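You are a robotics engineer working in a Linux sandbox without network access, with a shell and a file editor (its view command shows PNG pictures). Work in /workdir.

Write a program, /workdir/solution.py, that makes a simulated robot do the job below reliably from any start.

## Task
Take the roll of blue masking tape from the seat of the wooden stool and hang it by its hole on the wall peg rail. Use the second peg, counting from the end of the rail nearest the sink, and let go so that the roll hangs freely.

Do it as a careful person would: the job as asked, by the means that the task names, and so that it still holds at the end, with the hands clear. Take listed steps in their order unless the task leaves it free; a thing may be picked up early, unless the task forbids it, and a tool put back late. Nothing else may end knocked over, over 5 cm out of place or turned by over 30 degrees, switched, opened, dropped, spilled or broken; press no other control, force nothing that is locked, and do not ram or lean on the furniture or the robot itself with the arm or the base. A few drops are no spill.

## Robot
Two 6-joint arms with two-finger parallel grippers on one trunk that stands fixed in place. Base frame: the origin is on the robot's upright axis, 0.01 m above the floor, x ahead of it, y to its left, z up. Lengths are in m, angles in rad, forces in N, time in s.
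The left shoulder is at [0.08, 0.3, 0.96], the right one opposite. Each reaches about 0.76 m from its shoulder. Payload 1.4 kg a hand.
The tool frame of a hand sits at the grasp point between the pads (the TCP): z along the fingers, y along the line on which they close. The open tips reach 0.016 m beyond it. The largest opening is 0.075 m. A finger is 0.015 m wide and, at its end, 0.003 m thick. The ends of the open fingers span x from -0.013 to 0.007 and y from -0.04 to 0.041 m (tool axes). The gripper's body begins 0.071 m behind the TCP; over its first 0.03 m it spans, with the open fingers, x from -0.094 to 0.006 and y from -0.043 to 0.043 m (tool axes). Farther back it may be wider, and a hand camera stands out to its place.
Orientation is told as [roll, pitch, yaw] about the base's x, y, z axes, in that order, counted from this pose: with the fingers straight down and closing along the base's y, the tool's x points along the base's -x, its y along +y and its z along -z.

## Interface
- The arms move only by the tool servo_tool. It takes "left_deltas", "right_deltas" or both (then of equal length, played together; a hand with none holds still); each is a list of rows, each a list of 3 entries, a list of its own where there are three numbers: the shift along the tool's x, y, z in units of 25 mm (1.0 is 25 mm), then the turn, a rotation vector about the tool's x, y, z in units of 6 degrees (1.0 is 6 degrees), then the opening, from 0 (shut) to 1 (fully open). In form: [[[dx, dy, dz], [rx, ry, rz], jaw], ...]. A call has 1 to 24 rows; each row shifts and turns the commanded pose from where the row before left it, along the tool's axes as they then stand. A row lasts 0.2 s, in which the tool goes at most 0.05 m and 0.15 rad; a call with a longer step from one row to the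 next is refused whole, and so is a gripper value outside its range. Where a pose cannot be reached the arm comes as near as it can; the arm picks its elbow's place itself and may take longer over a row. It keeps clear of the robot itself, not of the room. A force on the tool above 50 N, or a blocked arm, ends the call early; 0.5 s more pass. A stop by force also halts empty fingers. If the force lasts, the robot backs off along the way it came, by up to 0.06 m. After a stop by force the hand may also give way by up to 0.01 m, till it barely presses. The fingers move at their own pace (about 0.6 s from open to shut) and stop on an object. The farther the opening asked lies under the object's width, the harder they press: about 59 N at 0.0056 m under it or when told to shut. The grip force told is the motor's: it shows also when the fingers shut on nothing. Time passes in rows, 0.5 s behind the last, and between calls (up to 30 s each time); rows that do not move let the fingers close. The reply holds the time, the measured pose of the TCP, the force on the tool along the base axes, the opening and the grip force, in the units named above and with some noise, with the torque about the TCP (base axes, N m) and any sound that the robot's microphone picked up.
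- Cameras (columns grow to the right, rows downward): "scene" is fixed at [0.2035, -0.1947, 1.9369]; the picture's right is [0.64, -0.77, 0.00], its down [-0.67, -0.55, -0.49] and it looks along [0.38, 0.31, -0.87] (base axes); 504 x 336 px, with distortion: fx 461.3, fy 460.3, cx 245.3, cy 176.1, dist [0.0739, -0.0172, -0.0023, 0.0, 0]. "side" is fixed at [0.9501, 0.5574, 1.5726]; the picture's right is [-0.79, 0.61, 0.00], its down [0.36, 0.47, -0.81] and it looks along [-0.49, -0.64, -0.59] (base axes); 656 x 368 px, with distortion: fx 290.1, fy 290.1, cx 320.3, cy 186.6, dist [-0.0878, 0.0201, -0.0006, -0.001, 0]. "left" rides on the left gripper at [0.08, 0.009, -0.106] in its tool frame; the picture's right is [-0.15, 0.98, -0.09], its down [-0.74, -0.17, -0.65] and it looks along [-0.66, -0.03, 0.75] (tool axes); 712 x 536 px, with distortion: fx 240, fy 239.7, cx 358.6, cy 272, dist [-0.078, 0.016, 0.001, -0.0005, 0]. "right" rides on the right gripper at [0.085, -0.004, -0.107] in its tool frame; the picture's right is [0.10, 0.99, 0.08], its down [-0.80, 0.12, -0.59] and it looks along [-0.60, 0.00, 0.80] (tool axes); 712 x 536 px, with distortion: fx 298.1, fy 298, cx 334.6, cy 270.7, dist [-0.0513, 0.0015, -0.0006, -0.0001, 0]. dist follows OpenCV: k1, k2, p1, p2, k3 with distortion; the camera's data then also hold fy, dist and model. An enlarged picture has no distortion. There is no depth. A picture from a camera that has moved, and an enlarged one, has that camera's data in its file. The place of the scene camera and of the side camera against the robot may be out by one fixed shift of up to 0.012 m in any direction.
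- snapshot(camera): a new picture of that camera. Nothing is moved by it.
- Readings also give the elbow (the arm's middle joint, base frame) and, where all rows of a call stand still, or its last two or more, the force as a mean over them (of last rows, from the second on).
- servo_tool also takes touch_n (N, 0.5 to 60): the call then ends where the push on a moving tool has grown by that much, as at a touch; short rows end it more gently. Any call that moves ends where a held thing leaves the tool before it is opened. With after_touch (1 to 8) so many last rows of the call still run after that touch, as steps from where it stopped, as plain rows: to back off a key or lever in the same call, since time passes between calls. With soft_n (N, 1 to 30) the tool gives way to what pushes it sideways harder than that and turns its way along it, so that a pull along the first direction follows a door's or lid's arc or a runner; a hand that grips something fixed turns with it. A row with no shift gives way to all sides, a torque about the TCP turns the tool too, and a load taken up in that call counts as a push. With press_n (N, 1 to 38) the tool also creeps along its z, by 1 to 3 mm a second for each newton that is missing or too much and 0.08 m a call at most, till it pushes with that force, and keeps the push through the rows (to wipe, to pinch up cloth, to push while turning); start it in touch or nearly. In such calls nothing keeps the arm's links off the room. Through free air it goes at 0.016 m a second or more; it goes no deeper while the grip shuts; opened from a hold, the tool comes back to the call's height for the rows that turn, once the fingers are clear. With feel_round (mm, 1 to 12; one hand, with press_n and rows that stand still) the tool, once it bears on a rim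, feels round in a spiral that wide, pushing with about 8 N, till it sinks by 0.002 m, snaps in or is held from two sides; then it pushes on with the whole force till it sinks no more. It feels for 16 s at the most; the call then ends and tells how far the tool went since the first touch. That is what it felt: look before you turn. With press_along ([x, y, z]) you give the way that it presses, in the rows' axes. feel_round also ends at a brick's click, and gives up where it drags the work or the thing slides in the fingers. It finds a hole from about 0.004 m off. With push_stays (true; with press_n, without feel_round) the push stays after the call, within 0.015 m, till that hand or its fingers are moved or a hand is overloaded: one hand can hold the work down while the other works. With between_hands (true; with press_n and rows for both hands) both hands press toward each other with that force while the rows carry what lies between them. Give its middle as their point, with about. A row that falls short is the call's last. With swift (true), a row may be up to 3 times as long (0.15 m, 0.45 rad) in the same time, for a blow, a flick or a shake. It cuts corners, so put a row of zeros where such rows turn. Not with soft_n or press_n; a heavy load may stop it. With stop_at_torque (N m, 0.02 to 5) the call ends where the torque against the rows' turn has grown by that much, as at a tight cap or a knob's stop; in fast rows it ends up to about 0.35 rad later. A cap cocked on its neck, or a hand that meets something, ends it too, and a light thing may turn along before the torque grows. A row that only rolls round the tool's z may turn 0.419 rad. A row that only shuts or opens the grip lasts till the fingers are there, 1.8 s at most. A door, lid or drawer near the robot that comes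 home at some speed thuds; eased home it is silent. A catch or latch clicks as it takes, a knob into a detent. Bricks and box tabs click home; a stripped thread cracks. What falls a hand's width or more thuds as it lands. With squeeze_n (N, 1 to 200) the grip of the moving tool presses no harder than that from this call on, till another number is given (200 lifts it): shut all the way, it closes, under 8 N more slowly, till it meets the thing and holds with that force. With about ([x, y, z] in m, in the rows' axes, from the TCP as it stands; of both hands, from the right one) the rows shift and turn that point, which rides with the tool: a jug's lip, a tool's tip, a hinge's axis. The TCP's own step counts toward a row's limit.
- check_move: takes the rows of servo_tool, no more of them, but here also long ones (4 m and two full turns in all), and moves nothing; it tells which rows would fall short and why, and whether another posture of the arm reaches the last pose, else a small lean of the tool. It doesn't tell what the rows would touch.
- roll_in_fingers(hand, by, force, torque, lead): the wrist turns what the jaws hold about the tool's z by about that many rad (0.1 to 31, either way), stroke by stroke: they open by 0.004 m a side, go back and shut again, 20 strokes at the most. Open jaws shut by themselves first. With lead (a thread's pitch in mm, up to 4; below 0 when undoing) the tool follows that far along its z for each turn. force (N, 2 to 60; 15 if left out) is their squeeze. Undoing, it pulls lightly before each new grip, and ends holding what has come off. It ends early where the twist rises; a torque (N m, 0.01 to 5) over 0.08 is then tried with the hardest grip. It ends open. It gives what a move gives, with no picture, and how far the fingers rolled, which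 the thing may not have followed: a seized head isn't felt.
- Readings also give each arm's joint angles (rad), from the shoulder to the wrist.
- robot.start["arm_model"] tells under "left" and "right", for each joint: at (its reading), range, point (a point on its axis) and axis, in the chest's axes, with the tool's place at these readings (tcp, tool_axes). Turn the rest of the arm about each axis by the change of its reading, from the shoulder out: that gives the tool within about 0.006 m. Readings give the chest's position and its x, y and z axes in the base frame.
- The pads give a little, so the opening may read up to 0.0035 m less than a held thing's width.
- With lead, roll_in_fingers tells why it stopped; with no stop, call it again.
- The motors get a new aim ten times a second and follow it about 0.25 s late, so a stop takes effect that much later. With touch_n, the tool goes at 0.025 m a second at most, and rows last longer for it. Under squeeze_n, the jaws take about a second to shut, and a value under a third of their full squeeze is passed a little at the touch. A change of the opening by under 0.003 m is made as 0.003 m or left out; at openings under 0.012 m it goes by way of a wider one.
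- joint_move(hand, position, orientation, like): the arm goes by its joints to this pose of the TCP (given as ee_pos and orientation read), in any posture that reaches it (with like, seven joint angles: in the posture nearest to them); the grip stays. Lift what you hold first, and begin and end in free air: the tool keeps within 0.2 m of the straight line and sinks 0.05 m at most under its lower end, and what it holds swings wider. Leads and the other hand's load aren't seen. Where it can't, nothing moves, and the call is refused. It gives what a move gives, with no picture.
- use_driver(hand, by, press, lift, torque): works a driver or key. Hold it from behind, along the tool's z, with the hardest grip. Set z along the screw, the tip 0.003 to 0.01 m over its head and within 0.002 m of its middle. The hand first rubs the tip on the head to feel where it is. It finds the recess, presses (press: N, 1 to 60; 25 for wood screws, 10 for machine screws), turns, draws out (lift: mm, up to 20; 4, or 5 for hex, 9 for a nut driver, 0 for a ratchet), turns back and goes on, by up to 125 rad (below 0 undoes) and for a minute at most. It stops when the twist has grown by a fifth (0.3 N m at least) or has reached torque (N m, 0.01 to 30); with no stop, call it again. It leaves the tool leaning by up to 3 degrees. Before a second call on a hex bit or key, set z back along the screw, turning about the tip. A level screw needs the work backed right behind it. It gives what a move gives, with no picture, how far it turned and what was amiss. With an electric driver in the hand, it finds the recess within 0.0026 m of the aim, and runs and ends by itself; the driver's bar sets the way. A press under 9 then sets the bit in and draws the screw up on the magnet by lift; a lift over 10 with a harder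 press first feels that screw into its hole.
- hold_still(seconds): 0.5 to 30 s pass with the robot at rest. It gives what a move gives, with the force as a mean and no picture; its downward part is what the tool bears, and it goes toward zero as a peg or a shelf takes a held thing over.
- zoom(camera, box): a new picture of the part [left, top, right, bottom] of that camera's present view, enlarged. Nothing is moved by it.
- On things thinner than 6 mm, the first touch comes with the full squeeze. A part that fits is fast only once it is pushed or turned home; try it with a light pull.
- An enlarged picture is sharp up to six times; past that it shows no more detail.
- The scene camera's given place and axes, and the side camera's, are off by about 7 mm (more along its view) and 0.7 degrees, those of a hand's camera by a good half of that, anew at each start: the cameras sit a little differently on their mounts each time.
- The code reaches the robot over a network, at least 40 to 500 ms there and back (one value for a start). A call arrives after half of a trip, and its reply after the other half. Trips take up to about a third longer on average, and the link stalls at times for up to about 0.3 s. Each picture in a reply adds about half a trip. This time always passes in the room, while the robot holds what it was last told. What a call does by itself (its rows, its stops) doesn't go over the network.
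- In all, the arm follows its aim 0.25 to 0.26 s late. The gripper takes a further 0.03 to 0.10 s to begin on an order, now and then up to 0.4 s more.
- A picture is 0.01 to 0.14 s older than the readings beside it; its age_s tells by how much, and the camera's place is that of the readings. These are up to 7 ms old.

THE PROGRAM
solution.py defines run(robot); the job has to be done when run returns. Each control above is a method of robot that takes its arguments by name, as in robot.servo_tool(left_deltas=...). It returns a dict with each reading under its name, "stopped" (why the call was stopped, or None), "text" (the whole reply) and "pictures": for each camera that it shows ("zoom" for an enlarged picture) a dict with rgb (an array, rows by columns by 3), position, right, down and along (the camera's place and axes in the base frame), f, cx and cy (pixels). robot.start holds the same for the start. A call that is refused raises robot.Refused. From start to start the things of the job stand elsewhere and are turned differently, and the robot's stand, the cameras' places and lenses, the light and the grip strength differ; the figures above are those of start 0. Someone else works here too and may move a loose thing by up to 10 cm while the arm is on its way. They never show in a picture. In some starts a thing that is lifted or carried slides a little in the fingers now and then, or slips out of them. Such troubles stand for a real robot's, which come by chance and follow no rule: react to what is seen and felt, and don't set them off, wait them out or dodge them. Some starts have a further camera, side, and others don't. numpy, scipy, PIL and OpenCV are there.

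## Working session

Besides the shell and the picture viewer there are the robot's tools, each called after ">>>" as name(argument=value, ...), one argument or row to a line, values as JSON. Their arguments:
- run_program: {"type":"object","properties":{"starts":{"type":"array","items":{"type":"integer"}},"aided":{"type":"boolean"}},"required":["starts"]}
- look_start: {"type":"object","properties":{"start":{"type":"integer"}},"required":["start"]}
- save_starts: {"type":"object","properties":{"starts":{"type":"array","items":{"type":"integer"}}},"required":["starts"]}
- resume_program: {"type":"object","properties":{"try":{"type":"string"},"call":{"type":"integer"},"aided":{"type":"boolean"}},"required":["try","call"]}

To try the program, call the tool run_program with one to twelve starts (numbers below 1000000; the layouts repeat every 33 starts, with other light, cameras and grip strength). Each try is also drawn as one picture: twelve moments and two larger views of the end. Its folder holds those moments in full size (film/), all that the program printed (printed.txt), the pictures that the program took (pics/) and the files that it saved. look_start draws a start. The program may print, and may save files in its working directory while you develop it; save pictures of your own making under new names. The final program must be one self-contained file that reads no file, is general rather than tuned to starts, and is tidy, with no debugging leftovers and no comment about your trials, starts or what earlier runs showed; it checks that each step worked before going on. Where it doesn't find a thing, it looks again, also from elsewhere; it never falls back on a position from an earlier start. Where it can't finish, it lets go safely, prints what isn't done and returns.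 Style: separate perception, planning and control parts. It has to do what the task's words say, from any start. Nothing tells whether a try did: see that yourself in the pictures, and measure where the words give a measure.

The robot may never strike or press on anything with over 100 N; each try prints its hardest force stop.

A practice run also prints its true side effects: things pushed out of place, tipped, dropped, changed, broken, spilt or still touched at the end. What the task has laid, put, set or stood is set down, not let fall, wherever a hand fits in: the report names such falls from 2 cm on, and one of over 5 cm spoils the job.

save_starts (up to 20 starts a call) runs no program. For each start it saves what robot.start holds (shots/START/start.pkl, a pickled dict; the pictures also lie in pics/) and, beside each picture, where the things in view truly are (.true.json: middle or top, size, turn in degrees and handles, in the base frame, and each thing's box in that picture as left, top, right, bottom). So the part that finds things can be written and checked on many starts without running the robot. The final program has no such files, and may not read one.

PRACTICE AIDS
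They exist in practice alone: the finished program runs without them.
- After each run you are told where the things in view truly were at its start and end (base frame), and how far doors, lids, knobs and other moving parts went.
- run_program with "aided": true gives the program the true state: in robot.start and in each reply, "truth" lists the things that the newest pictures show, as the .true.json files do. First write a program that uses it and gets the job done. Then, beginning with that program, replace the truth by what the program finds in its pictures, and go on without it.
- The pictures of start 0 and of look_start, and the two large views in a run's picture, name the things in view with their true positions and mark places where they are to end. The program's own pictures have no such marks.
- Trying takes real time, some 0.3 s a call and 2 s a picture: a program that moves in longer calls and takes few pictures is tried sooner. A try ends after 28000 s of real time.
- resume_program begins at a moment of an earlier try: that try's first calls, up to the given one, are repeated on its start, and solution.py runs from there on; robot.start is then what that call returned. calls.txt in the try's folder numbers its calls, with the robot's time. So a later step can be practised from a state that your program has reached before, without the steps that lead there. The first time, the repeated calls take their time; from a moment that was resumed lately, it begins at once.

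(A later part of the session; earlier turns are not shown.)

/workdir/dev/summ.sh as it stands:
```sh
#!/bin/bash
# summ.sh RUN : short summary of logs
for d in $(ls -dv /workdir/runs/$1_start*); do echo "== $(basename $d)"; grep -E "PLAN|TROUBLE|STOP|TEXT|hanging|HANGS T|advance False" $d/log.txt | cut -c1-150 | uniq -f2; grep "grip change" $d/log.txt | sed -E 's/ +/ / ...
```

```bash
/workdir/dev/summ.sh 011
```

```text
== 011_start2
3 0s PLAN left lean -8.0 side 1.0 cost 0.14 spot None
15 23s hanging d [35] into [-0.  1. -0.] y 0.99 slack 0.37 clear [15]
20 34s hanging d [35] into [-0.12  0.99 -0.  ] y 0.99 slack 0.37 clear [15]
46 77s HANGS True [  2 -13 -31]
9  [ 2 -1 0] [ 0.8 -0.4] depth 23  0.87 w 0.0621|11  [-4 -1 -1] [0.5 1.5] depth 22  0.82 w 0.018|
F[ 0 -4 -4] T[ 0 -10 -3] T[-4 -9 -1] T[-4 -8 -1] T[-3 -5 0] F[-3 -4 0] T[-3 -3 1] 0.47 0.52 0.22 0.24 0.42 0.18 0.18 
== 011_start3
3 0s PLAN left lean -0.0 side 1.0 cost 0.13 spot None
16 25s hanging d [35] into [-0.  1.  0.] y 0.99 slack 0.31 clear [16]
18 32s hanging d [35] into [-0.    0.99  0.12] y 0.99 slack 0.35 clear [19]
34 65s HANGS True [  1 -15 -30]
11  [ 0 1 -2] [ 0.5 -1. ] depth 25  0.83 w 0.0619|13  [-3 -1 -2] [ 0.9 -0.5] depth 25  0.81 w 0.0199|18  [ 1 0 -1] [3.9 1.2] depth 26  0.81 w 0.0196|20  [ 1 0 -1] [6.8 1.3] depth 26  0.79 w 0.0193|25  [0 0 0] [ 2.8 -0.2] depth 27  0.8 w 0.0192|27  [0 0 0] [ 3.3 -0.1] depth 27  0.69 w 0.0187|
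T[-7 -1 -4] T[-2 4 1] T[-2 5 1] T[0 2 3] T[ 3 -1 4] T[4 0 4] 1.56 0.24 0.27 0.26 0.36 0.35 
== 011_start5
3 0s PLAN left lean 8.0 side 1.0 cost 0.79 spot None
8 18s TROUBLE in fetch the roll is no longer where it was
11 18s PLAN left lean 8.0 side 1.0 cost 0.51 spot None
26 36s hanging d [32] into [-0.  1. -0.] y 0.97 slack 0.22 clear [13]
28 42s hanging d [32] into [-0.  1. -0.] y 0.97 slack 0.29 clear [13]
47 77s HANGS True [  0 -21 -27]
20  [-3 -1 -2] [-0.2 -0.2] depth 22  0.83 w 0.062|22  [-3 -3 -1] [ 0.2 -0.8] depth 22  0.86 w 0.0191|
T[ 9 15 -8] T[15 14 -6] T[13 12 -5] T[ 9 14 -4] T[16 6 0] T[12 8 3] 1.4 0.37 0.31 0.38 0.36 0.31 
== 011_start7
3 0s PLAN left lean -8.0 side 1.0 cost 0.16 spot None
17 22s hanging d [36] into [ 0.  1. -0.] y 0.99 slack 0.38 clear [18]
20 30s hanging d [36] into [0.   0.99 0.12] y 0.99 slack 0.35 clear [20]
26 41s advance False [ 0  0 10] [-1.2 -0.2 -3.2] slack 0.36
26 41s TROUBLE in hang the roll did not go over the knob
28 42s hanging d [36] into [0.   0.99 0.12] y 1.0 slack 0.38 clear [20]
30 46s hanging d [36] into [0.   0.99 0.12] y 1.0 slack 0.34 clear [21]
54 84s HANGS True [  0 -15 -32]
11  [-3 1 0] [1.2 0.3] depth 24  0.84 w 0.0619|13  [-1 0 -1] [1.4 1.2] depth 23  0.82 w 0.0198|20  [ 2 0 -1] [7.5 1.4] depth 23  0.81 w 0.0177|22  [1 0 2] [3.6 0.1] depth 22  0.83 w 0.0177|32  [0 0 3] [ 0.6 -1.1] depth 20  0.82 w 0.0172|
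T[-6 0 0] T[ 1 -1 2] T[-4 2 -1] T[-1 -3 1] F[ 0 -4 1] T[ 0 -1 5] T[ 2 -2 3] T[1 0 2] 1.66 0.21 1.54 0.33 0.18 0.33 0.28 0.35 
== 011_start8
3 0s PLAN left lean -24.0 side -1.0 cost 0.57 spot None
16 24s hanging d [32] into [ 0.  1. -0.] y -1.0 slack 0.52 clear [14]
36 66s HANGS True [  1 -13 -28]
10  [ 3 0 -1] [ 1.5 -0.8] depth 20  0.82 w 0.062|12  [-4 0 -1] [ 1.7 -0.5] depth 21  0.82 w 0.0178|
T[ 5 -2 -1] T[ 5 -5 -2] T[ 2 -9 2] T[ 3 -4 0] T[ 2 -4 0] T[ 2 -3 0] 1.02 0.35 0.25 0.3 0.27 0.32 
== 011_start12
3 0s PLAN left lean 14.3 side -1.0 cost 3.79 spot [0.495 0.014 0.789]
27 42s PLAN right lean 16.0 side 1.0 cost 1.42 spot None
30 52s PLAN right lean 16.0 side 1.0 cost 1.55 spot None
47 74s hanging d [36] into [-0.12  0.99  0.12] y 0.99 slack 0.23 clear [21]
50 84s hanging d [44] into [-0.24  0.96  0.12] y 0.99 slack 0.28 clear [21]
67 120s HANGS True [  1 -43 -29]
11  [-3 0 1] [ 1.2 -0.7] depth 22  0.8 w 0.0619|13  [-4 2 2] [ 1. -0.4] depth 22  0.78 w 0.0232|41  [-2 -3 3] [-1.2 -2.6] depth 22  0.77 w 0.0619|43  [-3 -2 5] [ 0.9 -1.4] depth 20  0.76 w 0.0228|
T[ 2 -5 -1] T[ 0 -2 1] T[ 0 -2 1] T[-1 -1 2] T[-1 0 3] T[-1 1 4] 1.14 0.81 0.6 0.82 0.95 0.94 
== 011_start16
3 0s PLAN right lean -32.0 side -1.0 cost 1.29 spot None
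16 24s hanging d [36] into [-0.12  0.99  0.12] y -0.98 slack 0.27 clear [21]
18 31s hanging d [45] into [-0.12  0.99  0.12] y -0.95 slack 0.27 clear [23]
30 55s advance False [-2  1 12] [11.9  1.8  4.3] slack 0.39
40 73s HANGS True [  0 -13 -33]
9  [ 2 -1 0] [ 0.3 -0.1] depth 23  0.9 w 0.0619|11  [-5 1 0] [ 0.1 -0.9] depth 23  0.87 w 0.0201|
T[ 1 -9 -2] T[ 2 -9 -2] T[ 2 -8 0] T[ 1 -4 2] T[-3 -5 7] T[-3 -5 6] 1.49 0.49 0.61 0.37 0.28 0.34 
== 011_start17
3 0s PLAN left lean -24.0 side 1.0 cost 3.6 spot None
10 15s TROUBLE in fetch the roll is no longer where it was
13 15s PLAN left lean -24.0 side 1.0 cost 3.6 spot None
26 31s hanging d [51] into [-0.12  0.99  0.12] y 0.82 slack 0.13 clear [24]
28 38s hanging d [51] into [-0.12  0.99  0.12] y 0.74 slack 0.13 clear [23]
52 74s HANGS True [  0 -13 -31]
20  [ 0 -2 0] [ 0.7 -0.2] depth 23  0.88 w 0.062|22  [-2 -1 -2] [0.4 0.2] depth 24  0.86 w 0.0183|
T[-2 -2 -2] T[ 0 -5 -1] T[-1 -5 -1] T[-2 -5 0] T[-2 -5 -1] T[-1 -4 -1] 3.15 1.05 1.05 0.8 0.79 0.69 
== 011_start22
3 0s PLAN right lean -16.0 side 1.0 cost 4.04 spot None
16 18s hanging d [54] into [-0.24  0.94  0.24] y 0.79 slack 0.12 clear [27]
18 24s hanging d [45] into [-0.12  0.96  0.24] y 0.72 slack 0.08 clear [25]
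41 62s HANGS True [  0 -32 -31]
10  [ 2 -3 -1] [ 0.7 -0.1] depth 25  0.82 w 0.062|12  [-5 0 -2] [0.8 1.5] depth 25  0.81 w 0.0205|
T[-2 -5 -5] T[ 2 -6 -5] T[-1 -8 -4] T[-3 -7 -7] T[-1 -2 -8] T[-2 -5 -8] 1.69 0.84 1.13 0.73 0.54 0.28 
== 011_start24
3 0s PLAN right lean -32.0 side -1.0 cost 1.04 spot None
17 18s hanging d [36] into [-0.12  0.99  0.12] y -0.98 slack 0.25 clear [18]
19 24s hanging d [36] into [-0.12  0.99  0.12] y -0.98 slack 0.37 clear [19]
40 58s HANGS True [ -1 -30 -32]
11  [ 4 3 -1] [0.6 0.2] depth 25  0.82 w 0.0621|13  [ 2 3 -2] [ 1.1 -1.1] depth 25  0.74 w 0.0207|19  [-5 -2 0] [-0.1 -0.1] depth 25  0.79 w 0.0193|21  [-2 -1 0] [-3.1 -1.3] depth 23  0.77 w 0.0186|
T[ 0 1 -1] T[-2 0 2] T[-2 -1 3] T[-4 -1 5] T[-1 -2 2] T[-1 1 2] 0.71 0.42 0.42 0.24 0.2 0.13 
== 011_start25
3 0s PLAN left lean -24.0 side 1.0 cost 2.08 spot None
18 24s hanging d [43] into [-0.12  0.99  0.12] y 0.82 slack 0.16 clear [20]
20 30s hanging d [51] into [-0.12  0.96  0.24] y 0.8 slack 0.12 clear [29]
41 66s HANGS True [  0 -20 -31]
12  [ 3 1 -2] [1.2 0.2] depth 24  0.89 w 0.0621|14  [-3 0 -3] [0.8 1.5] depth 24  0.84 w 0.0189|20  [-3 0 7] [-5.6 -1.7] depth 18  0.83 w 0.0171|
T[-4 -3 0] T[-1 -4 1] T[-2 -6 1] T[-1 -5 2] T[ 0 -4 1] T[-1 -5 1] 2.35 0.53 0.51 0.53 0.5 0.22 
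== 011_start31
3 0s PLAN right lean 8.0 side 1.0 cost 0.18 spot None
18 29s hanging d [36] into [-0.12  0.99 -0.12] y 0.98 slack 0.51 clear [16]
20 36s hanging d [36] into [-0.24  0.96 -0.12] y 0.98 slack 0.55 clear [19]
38 71s HANGS True [  1 -36 -30]
12  [2 2 2] [-0.4 -1.1] depth 23  0.81 w 0.0621|14  [-4 -2 1] [0.1 0.1] depth 23  0.81 w 0.0223|17  [2 1 1] [3.8 0.3] depth 22  0.81 w 0.0214|20  [3 1 1] [5.3 0.7] depth 22  0.79 w 0.0202|
T[ 1 -4 1] T[ 1 -3 2] T[ 0 -5 1] T[ 0 -1 1] T[-1 -3 1] T[-2 -3 1] 0.55 0.54 0.48 0.72 0.62 0.64 
```

```bash
cd /workdir/dev && ls && cat build.sh && wc -l p*.py && cat p0_geo.py
```

```text
a.png
ba.py
build.sh
common.py
core.py
dbg.py
ed.py
exp1.py
exp2.py
f0.txt
f12.txt
feas.py
geo.py
kin.py
left0.png
left1.png
left2.png
old
p0_geo.py
p1_perc.py
p3_plan.py
p4_ctl.py
p5_job.py
rec.py
right0.png
right1.png
right2.png
scene0.png
scene1.png
scene2.png
sheet.py
side0.png
side1.png
side2.png
summ.sh
t_mount.py
t_plan.py
t_rail.py
t_roll.py
v_rail.py
v_reg.py
v_run.py
x_fing.py
x_reach.py
#!/bin/bash
cd /workdir/dev; cat $(ls p[0-9]_*.py) > core.py
if [ "$1" = dbg ]; then cat core.py dbg.py > ../solution.py; elif [ "$1" = final ]; then cp core.py ../solution.py; elif [ -n "$1" ]; then cat core.py $@ > ../solution.py; fi
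  121 p0_geo.py
  462 p1_perc.py
  409 p3_plan.py
  154 p4_ctl.py
  270 p5_job.py
 1416 total
"""Hang the roll of blue masking tape from the stool on the second peg of the wall rail.

The fixed cameras give the rail and the roll roughly. One hand pinches the roll's wall, with one
finger in the hole, and its own camera guides it both onto the roll and over the peg.
"""
from dataclasses import dataclass, replace
import copy
import itertools

import cv2
import numpy as np
from scipy import ndimage
from scipy.spatial.distance import cdist
from scipy.spatial.transform import Rotation

X, Y, Z = np.eye(3)

# Shapes at scale 1; the scale of the workplace is measured in the pictures.
# Rail axes: x along the rail away from the sink, which is built in to the left of someone who
# faces the rail; y into the wall; z up. The origin is where the first peg leaves the board.
PEG_COUNT = 6
TARGET_PEG = 1
PEG_PITCH = 0.1264
PEG_HEIGHT = 1.305
PEG_AXIS = np.array([0.0, -np.cos(0.13), np.sin(0.13)])
SHAFT_RADIUS = 0.007
KNOB_AT = 0.0735
KNOB_RADIUS = 0.0117
BOARD_DEPTH = 0.017
BOARD_HALF_HEIGHT = 0.0425
BOARD_OVERHANG = 0.061
SEAT_RADIUS = 0.163
SEAT_HEIGHT = 0.743
ROLL_RADIUS = 0.0561
SCALE_RANGE = (0.86, 1.14)

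# The roll's other measures, as shares of its outer radius.
CORE_SHARE = 0.72
HOLE_SHARE = 0.68
HALF_WIDTH_SHARE = 0.223

# The end of the finger on the +y side, in tool axes with the jaws shut: its slanting edge, its
# tip and its straight edge.
FINGER = np.array([[-0.0322, -0.0003, -0.025], [-0.0054, -0.0003, 0.013], [-0.001, 0.0, 0.016],
                   [0.004, 0.0, 0.016], [0.0075, 0.0015, 0.013], [0.0085, 0.0094, -0.025]])


class Trouble(Exception):
    """A step did not work."""


class PoorGrip(Trouble):
    """The roll has to be set down and taken anew."""


# ----------------------------------------------------------------------------------------------
# Geometry
# ----------------------------------------------------------------------------------------------

def norm(v):
    return np.linalg.norm(v, axis=-1)


def unit(v):
    return v / np.maximum(norm(v), 1e-12)[..., None]


def circle(count):
    angles = np.arange(count) * 2 * np.pi / count
    return np.c_[np.cos(angles), np.sin(angles), np.zeros(count)]


def turn(vector):
    """Rotation matrices of rotation vectors."""
    vector = np.array(vector, float)
    return Rotation.from_rotvec(vector.reshape(-1, 3)).as_matrix().reshape(vector.shape + (3,))


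def turn_vector(matrix):
    return Rotation.from_matrix(matrix).as_rotvec()


def turn_between(a, b):
    """The least turn that takes direction a to direction b."""
    normal = np.cross(a, b)
    axis = unit(normal) if norm(normal) > 1e-9 else unit(np.cross(a, [1, 2, 3]))
    return turn(np.arctan2(norm(normal), a @ b) * axis)


@dataclass(frozen=True)
class Pose:
    """A frame, or a stack of frames: origin and axes (as columns) in the parent frame."""
    pos: np.ndarray
    axes: np.ndarray

    def __matmul__(self, other):
        return Pose(self.point(other.pos), self.axes @ other.axes)

    def __getitem__(self, index):
        return Pose(self.pos[index], self.axes[index])

    def point(self, local):
        return self.pos + (self.axes @ np.asarray(local)[..., None])[..., 0]

    def local(self, point):
        return (point - self.pos) @ self.axes

    def inverse(self):
        return Pose(-self.pos @ self.axes, self.axes.T)

    def shifted(self, shift):
        return Pose(self.pos + shift, self.axes)

    def nudged(self, step):
        """Shifted by step[:3] and turned about its own origin by step[3:], in parent axes."""
        return Pose(self.pos + step[:3], turn(step[3:]) @ self.axes)

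    def step_to(self, other):
        return np.r_[other.pos - self.pos, turn_vector(other.axes @ self.axes.T)]
```

```bash
cd /workdir/dev && cat p1_perc.py
```

```text
# ----------------------------------------------------------------------------------------------
# Perception
# ----------------------------------------------------------------------------------------------

class Picture:
    """A camera picture with the geometry of its camera."""

    def __init__(self, data):
        self.rgb = np.asarray(data["rgb"], np.float32)
        self.size = np.array(self.rgb.shape[1::-1])
        axes = np.array([data["right"], data["down"], data["along"]], float).T
        self.pose = Pose(np.array(data["position"], float), turn(turn_vector(axes)))
        self.focal = np.array([data["f"], data.get("fy", data["f"])], float)
        self.middle = np.array([data["cx"], data["cy"]], float)
        self.dist = np.array(data.get("dist", np.zeros(5)), float)
        self.sight_range = np.full(self.rgb.shape[:2], 99, np.float32)
        self._smooth(0.8)

    def _smooth(self, blur):
        self.log_colour = np.log(cv2.GaussianBlur(self.rgb, (0, 0), blur) + 12)
        self.blueness = self.log_colour @ np.float32([-0.85, -0.15, 1.0])
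        slopes = np.dstack([cv2.Sobel(self.log_colour, cv2.CV_32F, 1, 0),
                            cv2.Sobel(self.log_colour, cv2.CV_32F, 0, 1)])
        grain = max(np.percentile(norm(slopes), 35), 0.02)
        self.slopes = slopes / grain

    def blurred(self, blur):
        other = copy.copy(self)
        other._smooth(blur)
        return other

    def hide(self, solids):
        """Disregard what lies behind these convex solids, each given by its corners."""
        def distance(corners):
            return float(norm(corners - self.pose.pos).min())

        for corners in sorted(solids, key=distance, reverse=True):
            hull = cv2.convexHull(np.int32(np.clip(self.project(corners), -3000, 3000)))
            cv2.fillConvexPoly(self.sight_range, hull, distance(corners))

    def taken_from(self, pose):
        other = copy.copy(self)
        other.pose = pose
        return other

    def project(self, points):
        """Pixels of points; those behind or far beside the camera land outside the picture."""
        seen = self.pose.local(points)
        x, y = np.moveaxis(seen[..., :2] / np.maximum(seen[..., 2:], 1e-3), -1, 0)
        k1, k2, p1, p2, k3 = self.dist
        r = np.minimum(x * x + y * y, 5.0)
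        gain = 1 + r * (k1 + r * (k2 + r * k3)) + 2 * np.clip(p1 * y + p2 * x, -0.1, 0.1)
        return np.stack([x * gain + p2 * r, y * gain + p1 * r], -1) * self.focal + self.middle

    def rays(self, pixels):
        flat = (np.reshape(pixels, (-1, 1, 2)) - self.middle) / self.focal
        flat = cv2.undistortPoints(flat, np.eye(3), self.dist)[:, 0]
        return unit(np.c_[flat, np.ones(len(flat))] @ self.pose.axes.T)

    def holds(self, pixels):
        return np.all((pixels >= 3) & (pixels <= self.size - 4), axis=-1)

    def shows(self, points, pixels):
        """Whether points, which lie at these pixels, are in the picture and not hidden."""
        column, row = np.moveaxis(np.clip(pixels, 0, self.size - 1).astype(int), -1, 0)
        return self.holds(pixels) & (norm(points - self.pose.pos) < self.sight_range[row, column])

    def trace(self, points, tangents):
        """Pixels of an outline, and its unit normals there (to the left of the tangents)."""
        pixels = self.project(points)
        along = unit(self.project(points + 1e-4 * tangents) - pixels)
        return pixels, np.stack([along[..., 1], -along[..., 0]], -1)

    def contrast(self, pixels, directions):
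        """Strength of the change of colour along the given directions."""
        both = sample(self.slopes, pixels)
        return norm(both[..., :3] * directions[..., :1] + both[..., 3:] * directions[..., 1:])

    def edge_match(self, pixels, normals):
        """Near 1 on a clear edge with that normal, 0 on average anywhere else."""
        across = self.contrast(pixels, normals) ** 2
        along = self.contrast(pixels, normals[..., ::-1] * [1, -1]) ** 2
        return self.holds(pixels) * (across - along) / (across + along + 4.0)

    def blue_drop(self, pixels, normals):
        """How much less blue the picture gets along the normals."""
        return -rise(self.blueness, pixels, normals)

    def brightening(self, pixels, normals):
        """How much brighter the picture gets along the normals."""
        return rise(self.log_colour, pixels, normals).mean(axis=-1)


def sample(image, pixels):
    """Values of an image between its pixels."""
    where = [pixels[..., 1], pixels[..., 0]]
    if image.ndim == 2:
        return ndimage.map_coordinates(image, where, order=1, mode="nearest")
    return np.stack([sample(image[..., k], pixels) for k in range(image.shape[2])], -1)


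def rise(image, pixels, normals):
    return sample(image, pixels + 1.5 * normals) - sample(image, pixels - 1.5 * normals)


def nearest_edges(strength, pixels, normals, reach):
    """Pixels of the strongest edge within reach along each normal, and its strength."""
    offsets = np.linspace(-reach, reach, 2 * int(3 * reach) + 1)
    probes = pixels[:, None] + offsets[:, None] * normals[:, None]
    values = strength(probes, np.broadcast_to(normals[:, None], probes.shape))
    peaks = np.zeros_like(values)
    inner = values[:, 1:-1]
    peaks[:, 1:-1] = inner * ((inner >= values[:, :-2]) & (inner >= values[:, 2:]))
    best = np.argmax(peaks * np.exp(-(offsets / reach) ** 2), axis=1)
    rows = np.arange(len(pixels))
    return probes[rows, best], peaks[rows, best]


def fit_outline(draw, strength, least, start, spread, reaches):
    """Parameters that lay an outline on a picture's edges.

    draw(parameters) gives the outline's pixels, normals and visibility. Edges weaker than
    least are ignored, and spread tells how far from zero each parameter is expected to lie.
    """
    best = np.array(start, float)
    for reach in reaches:
        pixels, normals, visible = draw(best)
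        edges, values = nearest_edges(strength, pixels, normals, reach)
        use = visible & (values > least)
        gaps = np.sum((edges - pixels) * normals, -1)[use]
        effect = np.stack([np.sum((draw(best + step)[0] - pixels) * normals, -1)[use] / 1e-3
                           for step in 1e-3 * np.diag(spread)], -1)
        change = np.zeros(len(best))
        for _ in range(6):
            weights = 1 / (1 + ((gaps - effect @ change) / (0.25 * reach)) ** 2)
            change = np.linalg.solve(effect.T * weights @ effect + 4 * np.eye(len(best)),
                                     effect.T * weights @ gaps - 4 * best / spread)
        best = best + change * spread
    return best


@dataclass(frozen=True)
class Rail:
    """The peg rail: its frame (see the rail axes above) and its scale."""
    pose: Pose
    scale: float

    def point(self, local):
        return self.pose.point(self.scale * np.asarray(local))

    def on_peg(self, peg, distance):
        return self.point(peg * PEG_PITCH * X + distance * PEG_AXIS)

    def passes_through(self, roll):
        """Whether the target peg goes through the roll's hole, with its knob well out of it."""
        root, along = self.on_peg(TARGET_PEG, 0.0), self.pose.axes @ PEG_AXIS
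        distance = (roll.centre - root) @ roll.axis / (along @ roll.axis)
        return (distance < self.scale * KNOB_AT - roll.half_width
                and norm(root + distance * along - roll.centre) < 0.8 * roll.radius)

    def renumbered(self, first):
        """The same line of pegs, beginning at the place that is now numbered first."""
        return replace(self, pose=Pose(self.on_peg(first, 0.0), self.pose.axes))

    def _draw(self, picture, points, tangents, visible):
        points = self.point(points)
        pixels, normals = picture.trace(points, tangents @ self.pose.axes.T)
        return pixels, normals, visible & picture.shows(points, pixels)

    def draw_pegs(self, picture, pegs):
        """Pixels, normals and visibility of the pegs' outlines, a row for each peg."""
        eye = self.pose.local(picture.pose.pos) / self.scale
        roots = np.array(pegs)[:, None, None] * PEG_PITCH * X
        knobs = roots + KNOB_AT * PEG_AXIS
        sight = unit(knobs - eye)
        across = unit(np.cross(sight, PEG_AXIS))
        outward = np.cross(across, sight)
        angles = np.linspace(-2.1, 2.1, 12)[:, None]
        stations = np.tile(np.linspace(0.008, 0.05, 6), 2)[:, None]
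        sides = np.repeat([-1, 1], 6)[:, None]
        knob = knobs + KNOB_RADIUS * (np.cos(angles) * outward + np.sin(angles) * across)
        shaft = roots + stations * PEG_AXIS + sides * SHAFT_RADIUS * across
        tangents = [np.cos(angles) * across - np.sin(angles) * outward,
                    np.broadcast_to(PEG_AXIS, shaft.shape)]
        clear_of_knob = norm(np.cross(shaft - knobs, sight)) > 1.1 * KNOB_RADIUS
        return self._draw(picture, np.hstack([knob, shaft]), np.hstack(tangents),
                          np.hstack([np.ones_like(clear_of_knob), clear_of_knob]))

    def draw_board(self, picture, pegs):
        """The same for the upper and lower outline of the board around each peg."""
        eye = self.pose.local(picture.pose.pos) / self.scale
        sides = np.repeat([-1, 1], 6)[:, None]
        along = np.array(pegs)[:, None, None] + np.tile(np.linspace(-0.4, 0.4, 6), 2)[:, None]
        points = (along * PEG_PITCH * X + sides * BOARD_HALF_HEIGHT * Z
                  + (sides * eye[2] > BOARD_HALF_HEIGHT) * BOARD_DEPTH * Y)
        return self._draw(picture, points, np.broadcast_to(X, points.shape), True)

    def draw(self, picture, pegs=range(PEG_COUNT)):
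        """Pegs and board as one outline."""
        parts = zip(self.draw_pegs(picture, pegs), self.draw_board(picture, pegs))
        return [np.concatenate(np.hstack(part)) for part in parts]

    def evidence(self, picture, pegs):
        """For each place, how much the picture speaks for (+) or against (-) a peg there."""
        pixels, normals, visible = self.draw(picture, pegs)
        votes = visible * (picture.edge_match(pixels, normals) - 0.25)
        return votes.reshape(len(pegs), -1).mean(axis=1)

    def end_evidence(self, picture):
        """The same for the board's ending just before the first peg."""
        points = np.linspace(-0.85, 0.85, 12)[:, None] * BOARD_HALF_HEIGHT * Z - BOARD_OVERHANG * X
        pixels, normals, visible = self._draw(picture, points, Z, True)
        return 0.5 * np.mean(visible * (picture.edge_match(pixels, normals) - 0.25))


def bright_spots(picture, count=160):
    """Pixels of the clearest bright spots of about a knob's size."""
    size = KNOB_RADIUS * picture.focal[0] / max(1.2 * (picture.pose.pos[2] - PEG_HEIGHT), 0.7)
    smooth = cv2.GaussianBlur(picture.log_colour.mean(axis=2), (0, 0), 0.6 * size)
    xx, xy, yy = (cv2.Sobel(smooth, cv2.CV_32F, 2 - k, k) for k in range(3))
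    bulge = -(xx + yy) / 2 - 0.8 * np.hypot((xx - yy) / 2, xy)
    rows, columns = np.nonzero(bulge == ndimage.maximum_filter(bulge, int(2 * size) + 1))
    best = np.argsort(-bulge[rows, columns])[:count]
    return np.c_[columns[best], rows[best]].astype(float)


def rails_through_spots(picture):
    """Every rail that has two bright spots as neighbouring knobs and faces the robot."""
    eye = picture.pose.pos
    rays = picture.rays(bright_spots(picture))
    rays = rays[rays[:, 2] < -0.1]
    knob = KNOB_AT * PEG_AXIS
    for a, b in itertools.permutations(rays / -rays[:, 2:], 2):
        drop = PEG_PITCH / np.hypot(*(b - a)[:2])
        scale = eye[2] / (PEG_HEIGHT + knob[2] + drop)
        if SCALE_RANGE[0] < scale < SCALE_RANGE[1]:
            axes = turn(np.arctan2(b[1] - a[1], b[0] - a[0]) * Z)
            pose = Pose(eye + scale * (drop * a - axes @ knob), axes)
            if pose.local(np.zeros(3))[1] < -0.2:
                yield Rail(pose, scale)


def best_shift(picture, outline, reach, step=1.0):
    """The shift in pixels that lays an outline best on the picture's edges."""
    pixels, normals, visible = outline
    offsets = np.arange(-int(reach / step), int(reach / step) + 1) * step
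    shifts = np.stack(np.meshgrid(offsets, offsets), -1).reshape(-1, 2)
    match = picture.edge_match(pixels[visible] + shifts[:, None], normals[visible])
    return shifts[np.argmax(match.sum(axis=1) - norm(shifts) / reach)]


def fit_rail(picture, guess, pegs):
    """The level rail near the guess that fits a fixed camera's picture best."""
    eye = picture.pose.pos
    origin = picture.project(guess.pose.pos) + best_shift(picture, guess.draw(picture, pegs), 6)

    def varied(p):
        scale = guess.scale + p[3]
        sight = picture.rays(origin + p[:2])[0]
        root = eye + sight * (PEG_HEIGHT * scale - eye[2]) / min(sight[2], -0.05)
        return Rail(Pose(root, turn(p[2] * Z) @ guess.pose.axes), scale)

    return varied(fit_outline(lambda p: varied(p).draw(picture, pegs), picture.contrast, 2.0,
                              np.zeros(4), np.array([10, 10, 0.1, 0.05]), (4, 3, 2)))


def find_peg_line(picture):
    """The row of pegs in a fixed camera's picture, numbered from any of them, or None."""
    near, places = range(-1, 3), range(1 - PEG_COUNT, PEG_COUNT)
    guesses = sorted(rails_through_spots(picture),
                     key=lambda rail: -np.maximum(rail.evidence(picture, near), -0.15).sum())
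    best, most = None, 0.7
    for rail in guesses[:10]:
        for pegs in range(2), near, places:
            rail = fit_rail(picture, rail, pegs)
        support = np.maximum(rail.evidence(picture, places), 0).sum()
        if support > most and SCALE_RANGE[0] < rail.scale < SCALE_RANGE[1]:
            best, most = rail, support
    return best


def count_pegs(rail, pictures):
    """The rail numbered from its sink end, and by how much that count beats any other."""
    places = range(-PEG_COUNT, 2 * PEG_COUNT)
    pegs = sum(rail.evidence(picture, places) for picture in pictures)
    totals = np.convolve(pegs, np.ones(PEG_COUNT), "valid")
    totals += [sum(rail.renumbered(first).end_evidence(picture) for picture in pictures)
               for first in places[:len(totals)]]
    second, best = np.argsort(totals + 1e-3 * np.arange(len(totals)))[-2:]
    return rail.renumbered(places[best]), totals[best] - totals[second]


@dataclass(frozen=True)
class Roll:
    """The roll of tape: its middle, the direction of its hole and its outer radius."""
    centre: np.ndarray
    axis: np.ndarray
    radius: float

    @property
    def half_width(self):
        return HALF_WIDTH_SHARE * self.radius

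    def ring(self, share, count):
        """Points round the roll's middle, at that share of its radius."""
        return self.centre + share * self.radius * circle(count) @ turn_between(Z, self.axis).T

    def carried_by(self, pose):
        return Roll(pose.point(self.centre), pose.axes @ self.axis, self.radius)

    def lying_at(self, spot):
        """This roll at the same height, over or under another point."""
        return replace(self, centre=np.r_[spot[:2], self.centre[2]])

    def distance_to(self, other):
        return norm(other.centre - self.centre)

    def draw(self, picture):
        """Pixels, outward normals and visibility of the outline of the blue part."""
        to_eye = picture.pose.pos - self.centre
        face = self.axis * np.copysign(1, to_eye @ self.axis)
        aside = to_eye - (to_eye @ face) * face
        near, across = unit(aside), np.cross(face, unit(aside))
        flank = np.arccos(self.radius / max(norm(aside), self.radius))
        angles = np.r_[np.linspace(-flank, flank, 22)[1:-1],
                       np.linspace(flank, 2 * np.pi - flank, 42)[1:-1],
                       np.linspace(0, 2 * np.pi, 49)[1:]][:, None]
        share, level, sense = np.repeat([[1, -1, -1], [1, 1, -1], [CORE_SHARE, 1, 1]],
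                                        [20, 40, 48], axis=0).T[..., None]
        radial = np.cos(angles) * near + np.sin(angles) * across
        points = self.centre + share * self.radius * radial + level * self.half_width * face
        pixels, normals = picture.trace(points, sense * np.cross(face, radial))
        return pixels, normals, picture.holds(pixels) & ((level[:, 0] > 0) | (flank > 0.5))

    def match(self, picture):
        """The share of the outline at which the picture shows the edge of something blue."""
        pixels, normals, visible = self.draw(picture)
        return np.sum(visible & (picture.blue_drop(pixels, normals) > 0.15)) / max(visible.sum(), 80)


def fit_roll(picture, guess, wobble):
    """The roll near the guess that fits the picture best; its axis may turn by about wobble."""
    def varied(p):
        return Roll(guess.centre + p[:3], turn(p[3:]) @ guess.axis, guess.radius)

    size = min(guess.radius * picture.focal[0] / norm(guess.centre - picture.pose.pos), 150)
    reaches = np.maximum(size * np.array([0.2, 0.14, 0.1, 0.06, 0.04, 0.02]), 2)
    return varied(fit_outline(lambda p: varied(p).draw(picture), picture.blue_drop, 0.12,
                              np.zeros(6), np.repeat([0.5 * guess.radius, wobble], 3), reaches))


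def blue_patches(picture):
    """Outlines of the largest blue patches, at several degrees of blue."""
    blueness = cv2.GaussianBlur(picture.blueness, (0, 0), 1.0)
    plain, bluest = np.median(blueness), np.sort(blueness, axis=None)[-40]
    for share in 0.75, 0.55, 0.35:
        mask = np.uint8(blueness > plain + share * (bluest - plain))
        outlines, _ = cv2.findContours(mask, cv2.RETR_EXTERNAL, cv2.CHAIN_APPROX_NONE)
        for outline in sorted(outlines, key=cv2.contourArea)[-4:]:
            if cv2.contourArea(outline) > 20:
                yield outline[:, 0].astype(float)


def roll_guesses(picture, like):
    """Middles at which a roll with the radius and axis of the given one may lie."""
    eye = picture.pose.pos
    plane = Pose(like.centre, turn_between(Z, like.axis))
    yield like.centre
    for patch in blue_patches(picture):
        rays = picture.rays(patch)
        depths = (like.centre - eye) @ like.axis / (rays @ like.axis)
        if depths.min() > 0:
            flat = plane.local(eye + depths[:, None] * rays)[:, :2] / like.radius
            middle, size = cv2.minEnclosingCircle(np.float32(flat))
            if 0.4 < size < 1.8:
                sight = plane.point(like.radius * np.r_[middle, 0]) - eye
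                yield from (eye + sight, eye + sight / size)


def find_roll(picture, like, wobble, plausible):
    """The best fit of a roll that has the radius and about the axis of the given one, or None."""
    fits = [fit_roll(picture, replace(like, centre=centre), wobble)
            for centre in roll_guesses(picture, like)]
    fits = [roll for roll in fits if plausible(roll) and roll.match(picture) > 0.45]
    if not fits:
        return None
    return fit_roll(picture, max(fits, key=lambda roll: roll.match(picture)), wobble)


def find_seat(picture, near, reach, scale):
    """The middle of the stool's seat, within reach of the given point and at its height."""
    rim, coarse = circle(60), picture.blurred(2.0)
    offsets = np.arange(-reach, reach, 0.01)
    middles = near + np.stack(np.meshgrid(offsets, offsets, 0), -1).reshape(-1, 3)
    outlines = coarse.trace(middles[:, None] + SEAT_RADIUS * scale * rim, np.cross(Z, rim))
    return middles[np.argmax(coarse.edge_match(*outlines).sum(axis=1))]


def find_camera_mount(picture, opening):
    """A hand camera's pose in tool axes, corrected by where its picture shows the fingers."""
    edges = np.linspace(FINGER[[0, 4]], FINGER[[1, 5]], 12).reshape(-1, 3) + opening / 2 * Y
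    along = np.tile(unit(FINGER[[1, 5]] - FINGER[[0, 4]]), (12, 1))
    points = np.vstack([edges, edges * [1, -1, 1]])
    tangents = np.vstack([along, along * [-1, 1, -1]])

    def draw(shift):
        pixels, normals = picture.trace(points - shift[..., None, :], tangents)
        return pixels, normals, picture.holds(pixels)

    coarse = picture.blurred(1.5)
    shifts = np.random.default_rng(0).normal(size=(3000, 3)) * 0.006
    outlines = draw(shifts)[:2]
    match = (coarse.edge_match(*outlines) * (coarse.brightening(*outlines) > 0)).mean(axis=1)
    shift = fit_outline(draw, picture.brightening, 0.05,
                        shifts[np.argmax(match - 300 * norm(shifts) ** 2)],
                        np.full(3, 0.02), (5, 3, 2))
    seen = picture.edge_match(*draw(shift)[:2]).mean() > 0.6
    return picture.pose.shifted(shift) if seen else picture.pose


def hand_solids(opening, roll):
    """Convex solids in tool axes that cover what a hand's camera sees of the hand and the roll."""
    def slab(xs, ys, z):
        return list(itertools.product(xs, ys, [z]))

    solids = [slab((-0.1, 0.012), (-0.06, 0.06), -0.06) + slab((-0.1, 0.01), (-0.06, 0.06), -0.15)]
    for side in -1, 1:
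        solids.append(slab((-0.016, 0.011), side * (opening / 2 + np.array([-0.005, 0.008])), 0.02)
                      + slab((-0.08, -0.005), side * (opening / 2 + np.array([-0.005, 0.046])), -0.065))
    rims = np.array([roll.ring(share, 24) + level * roll.half_width * roll.axis
                     for share in (HOLE_SHARE - 0.04, 1.04) for level in (-1.05, 1.05)])
    solids += [np.vstack([rims[:, k - 1], rims[:, k]]) for k in range(24)]
    return [np.array(solid) for solid in solids]


def locate_camera(picture, rail, shift, wobble):
    """The picture with the camera's pose at which the rail fits it best, and how well it fits.

    The given pose may be out by about shift and wobble.
    """
    places = range(-1, PEG_COUNT)
    spread = np.repeat([shift, wobble], 3)

    def moved(view, step):
        return view.taken_from(view.pose.nudged(step))

    def support(view, step):
        return np.maximum(rail.evidence(moved(view, step), places), 0).sum()

    def fitted(view, step, reaches):
        pegs = np.array(places)[rail.evidence(moved(view, step), places) > -0.1]
        return fit_outline(lambda p: rail.draw(moved(view, p), np.union1d(pegs, TARGET_PEG)),
                           view.contrast, 2.0, step, spread, reaches)

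    coarse = picture.blurred(2.5)
    steps = np.random.default_rng(0).normal(size=(1200, 6)) * spread
    steps = [np.zeros(6)] + sorted(steps, key=lambda step: -support(coarse, step))[:12]
    steps = [fitted(picture, fitted(coarse, step, (14, 10, 7)), (6, 4, 3, 2)) for step in steps]
    best = max(steps, key=lambda step: support(picture, step) - 0.003 * norm(step / spread) ** 2)
    return moved(picture, best), support(picture, best)
```

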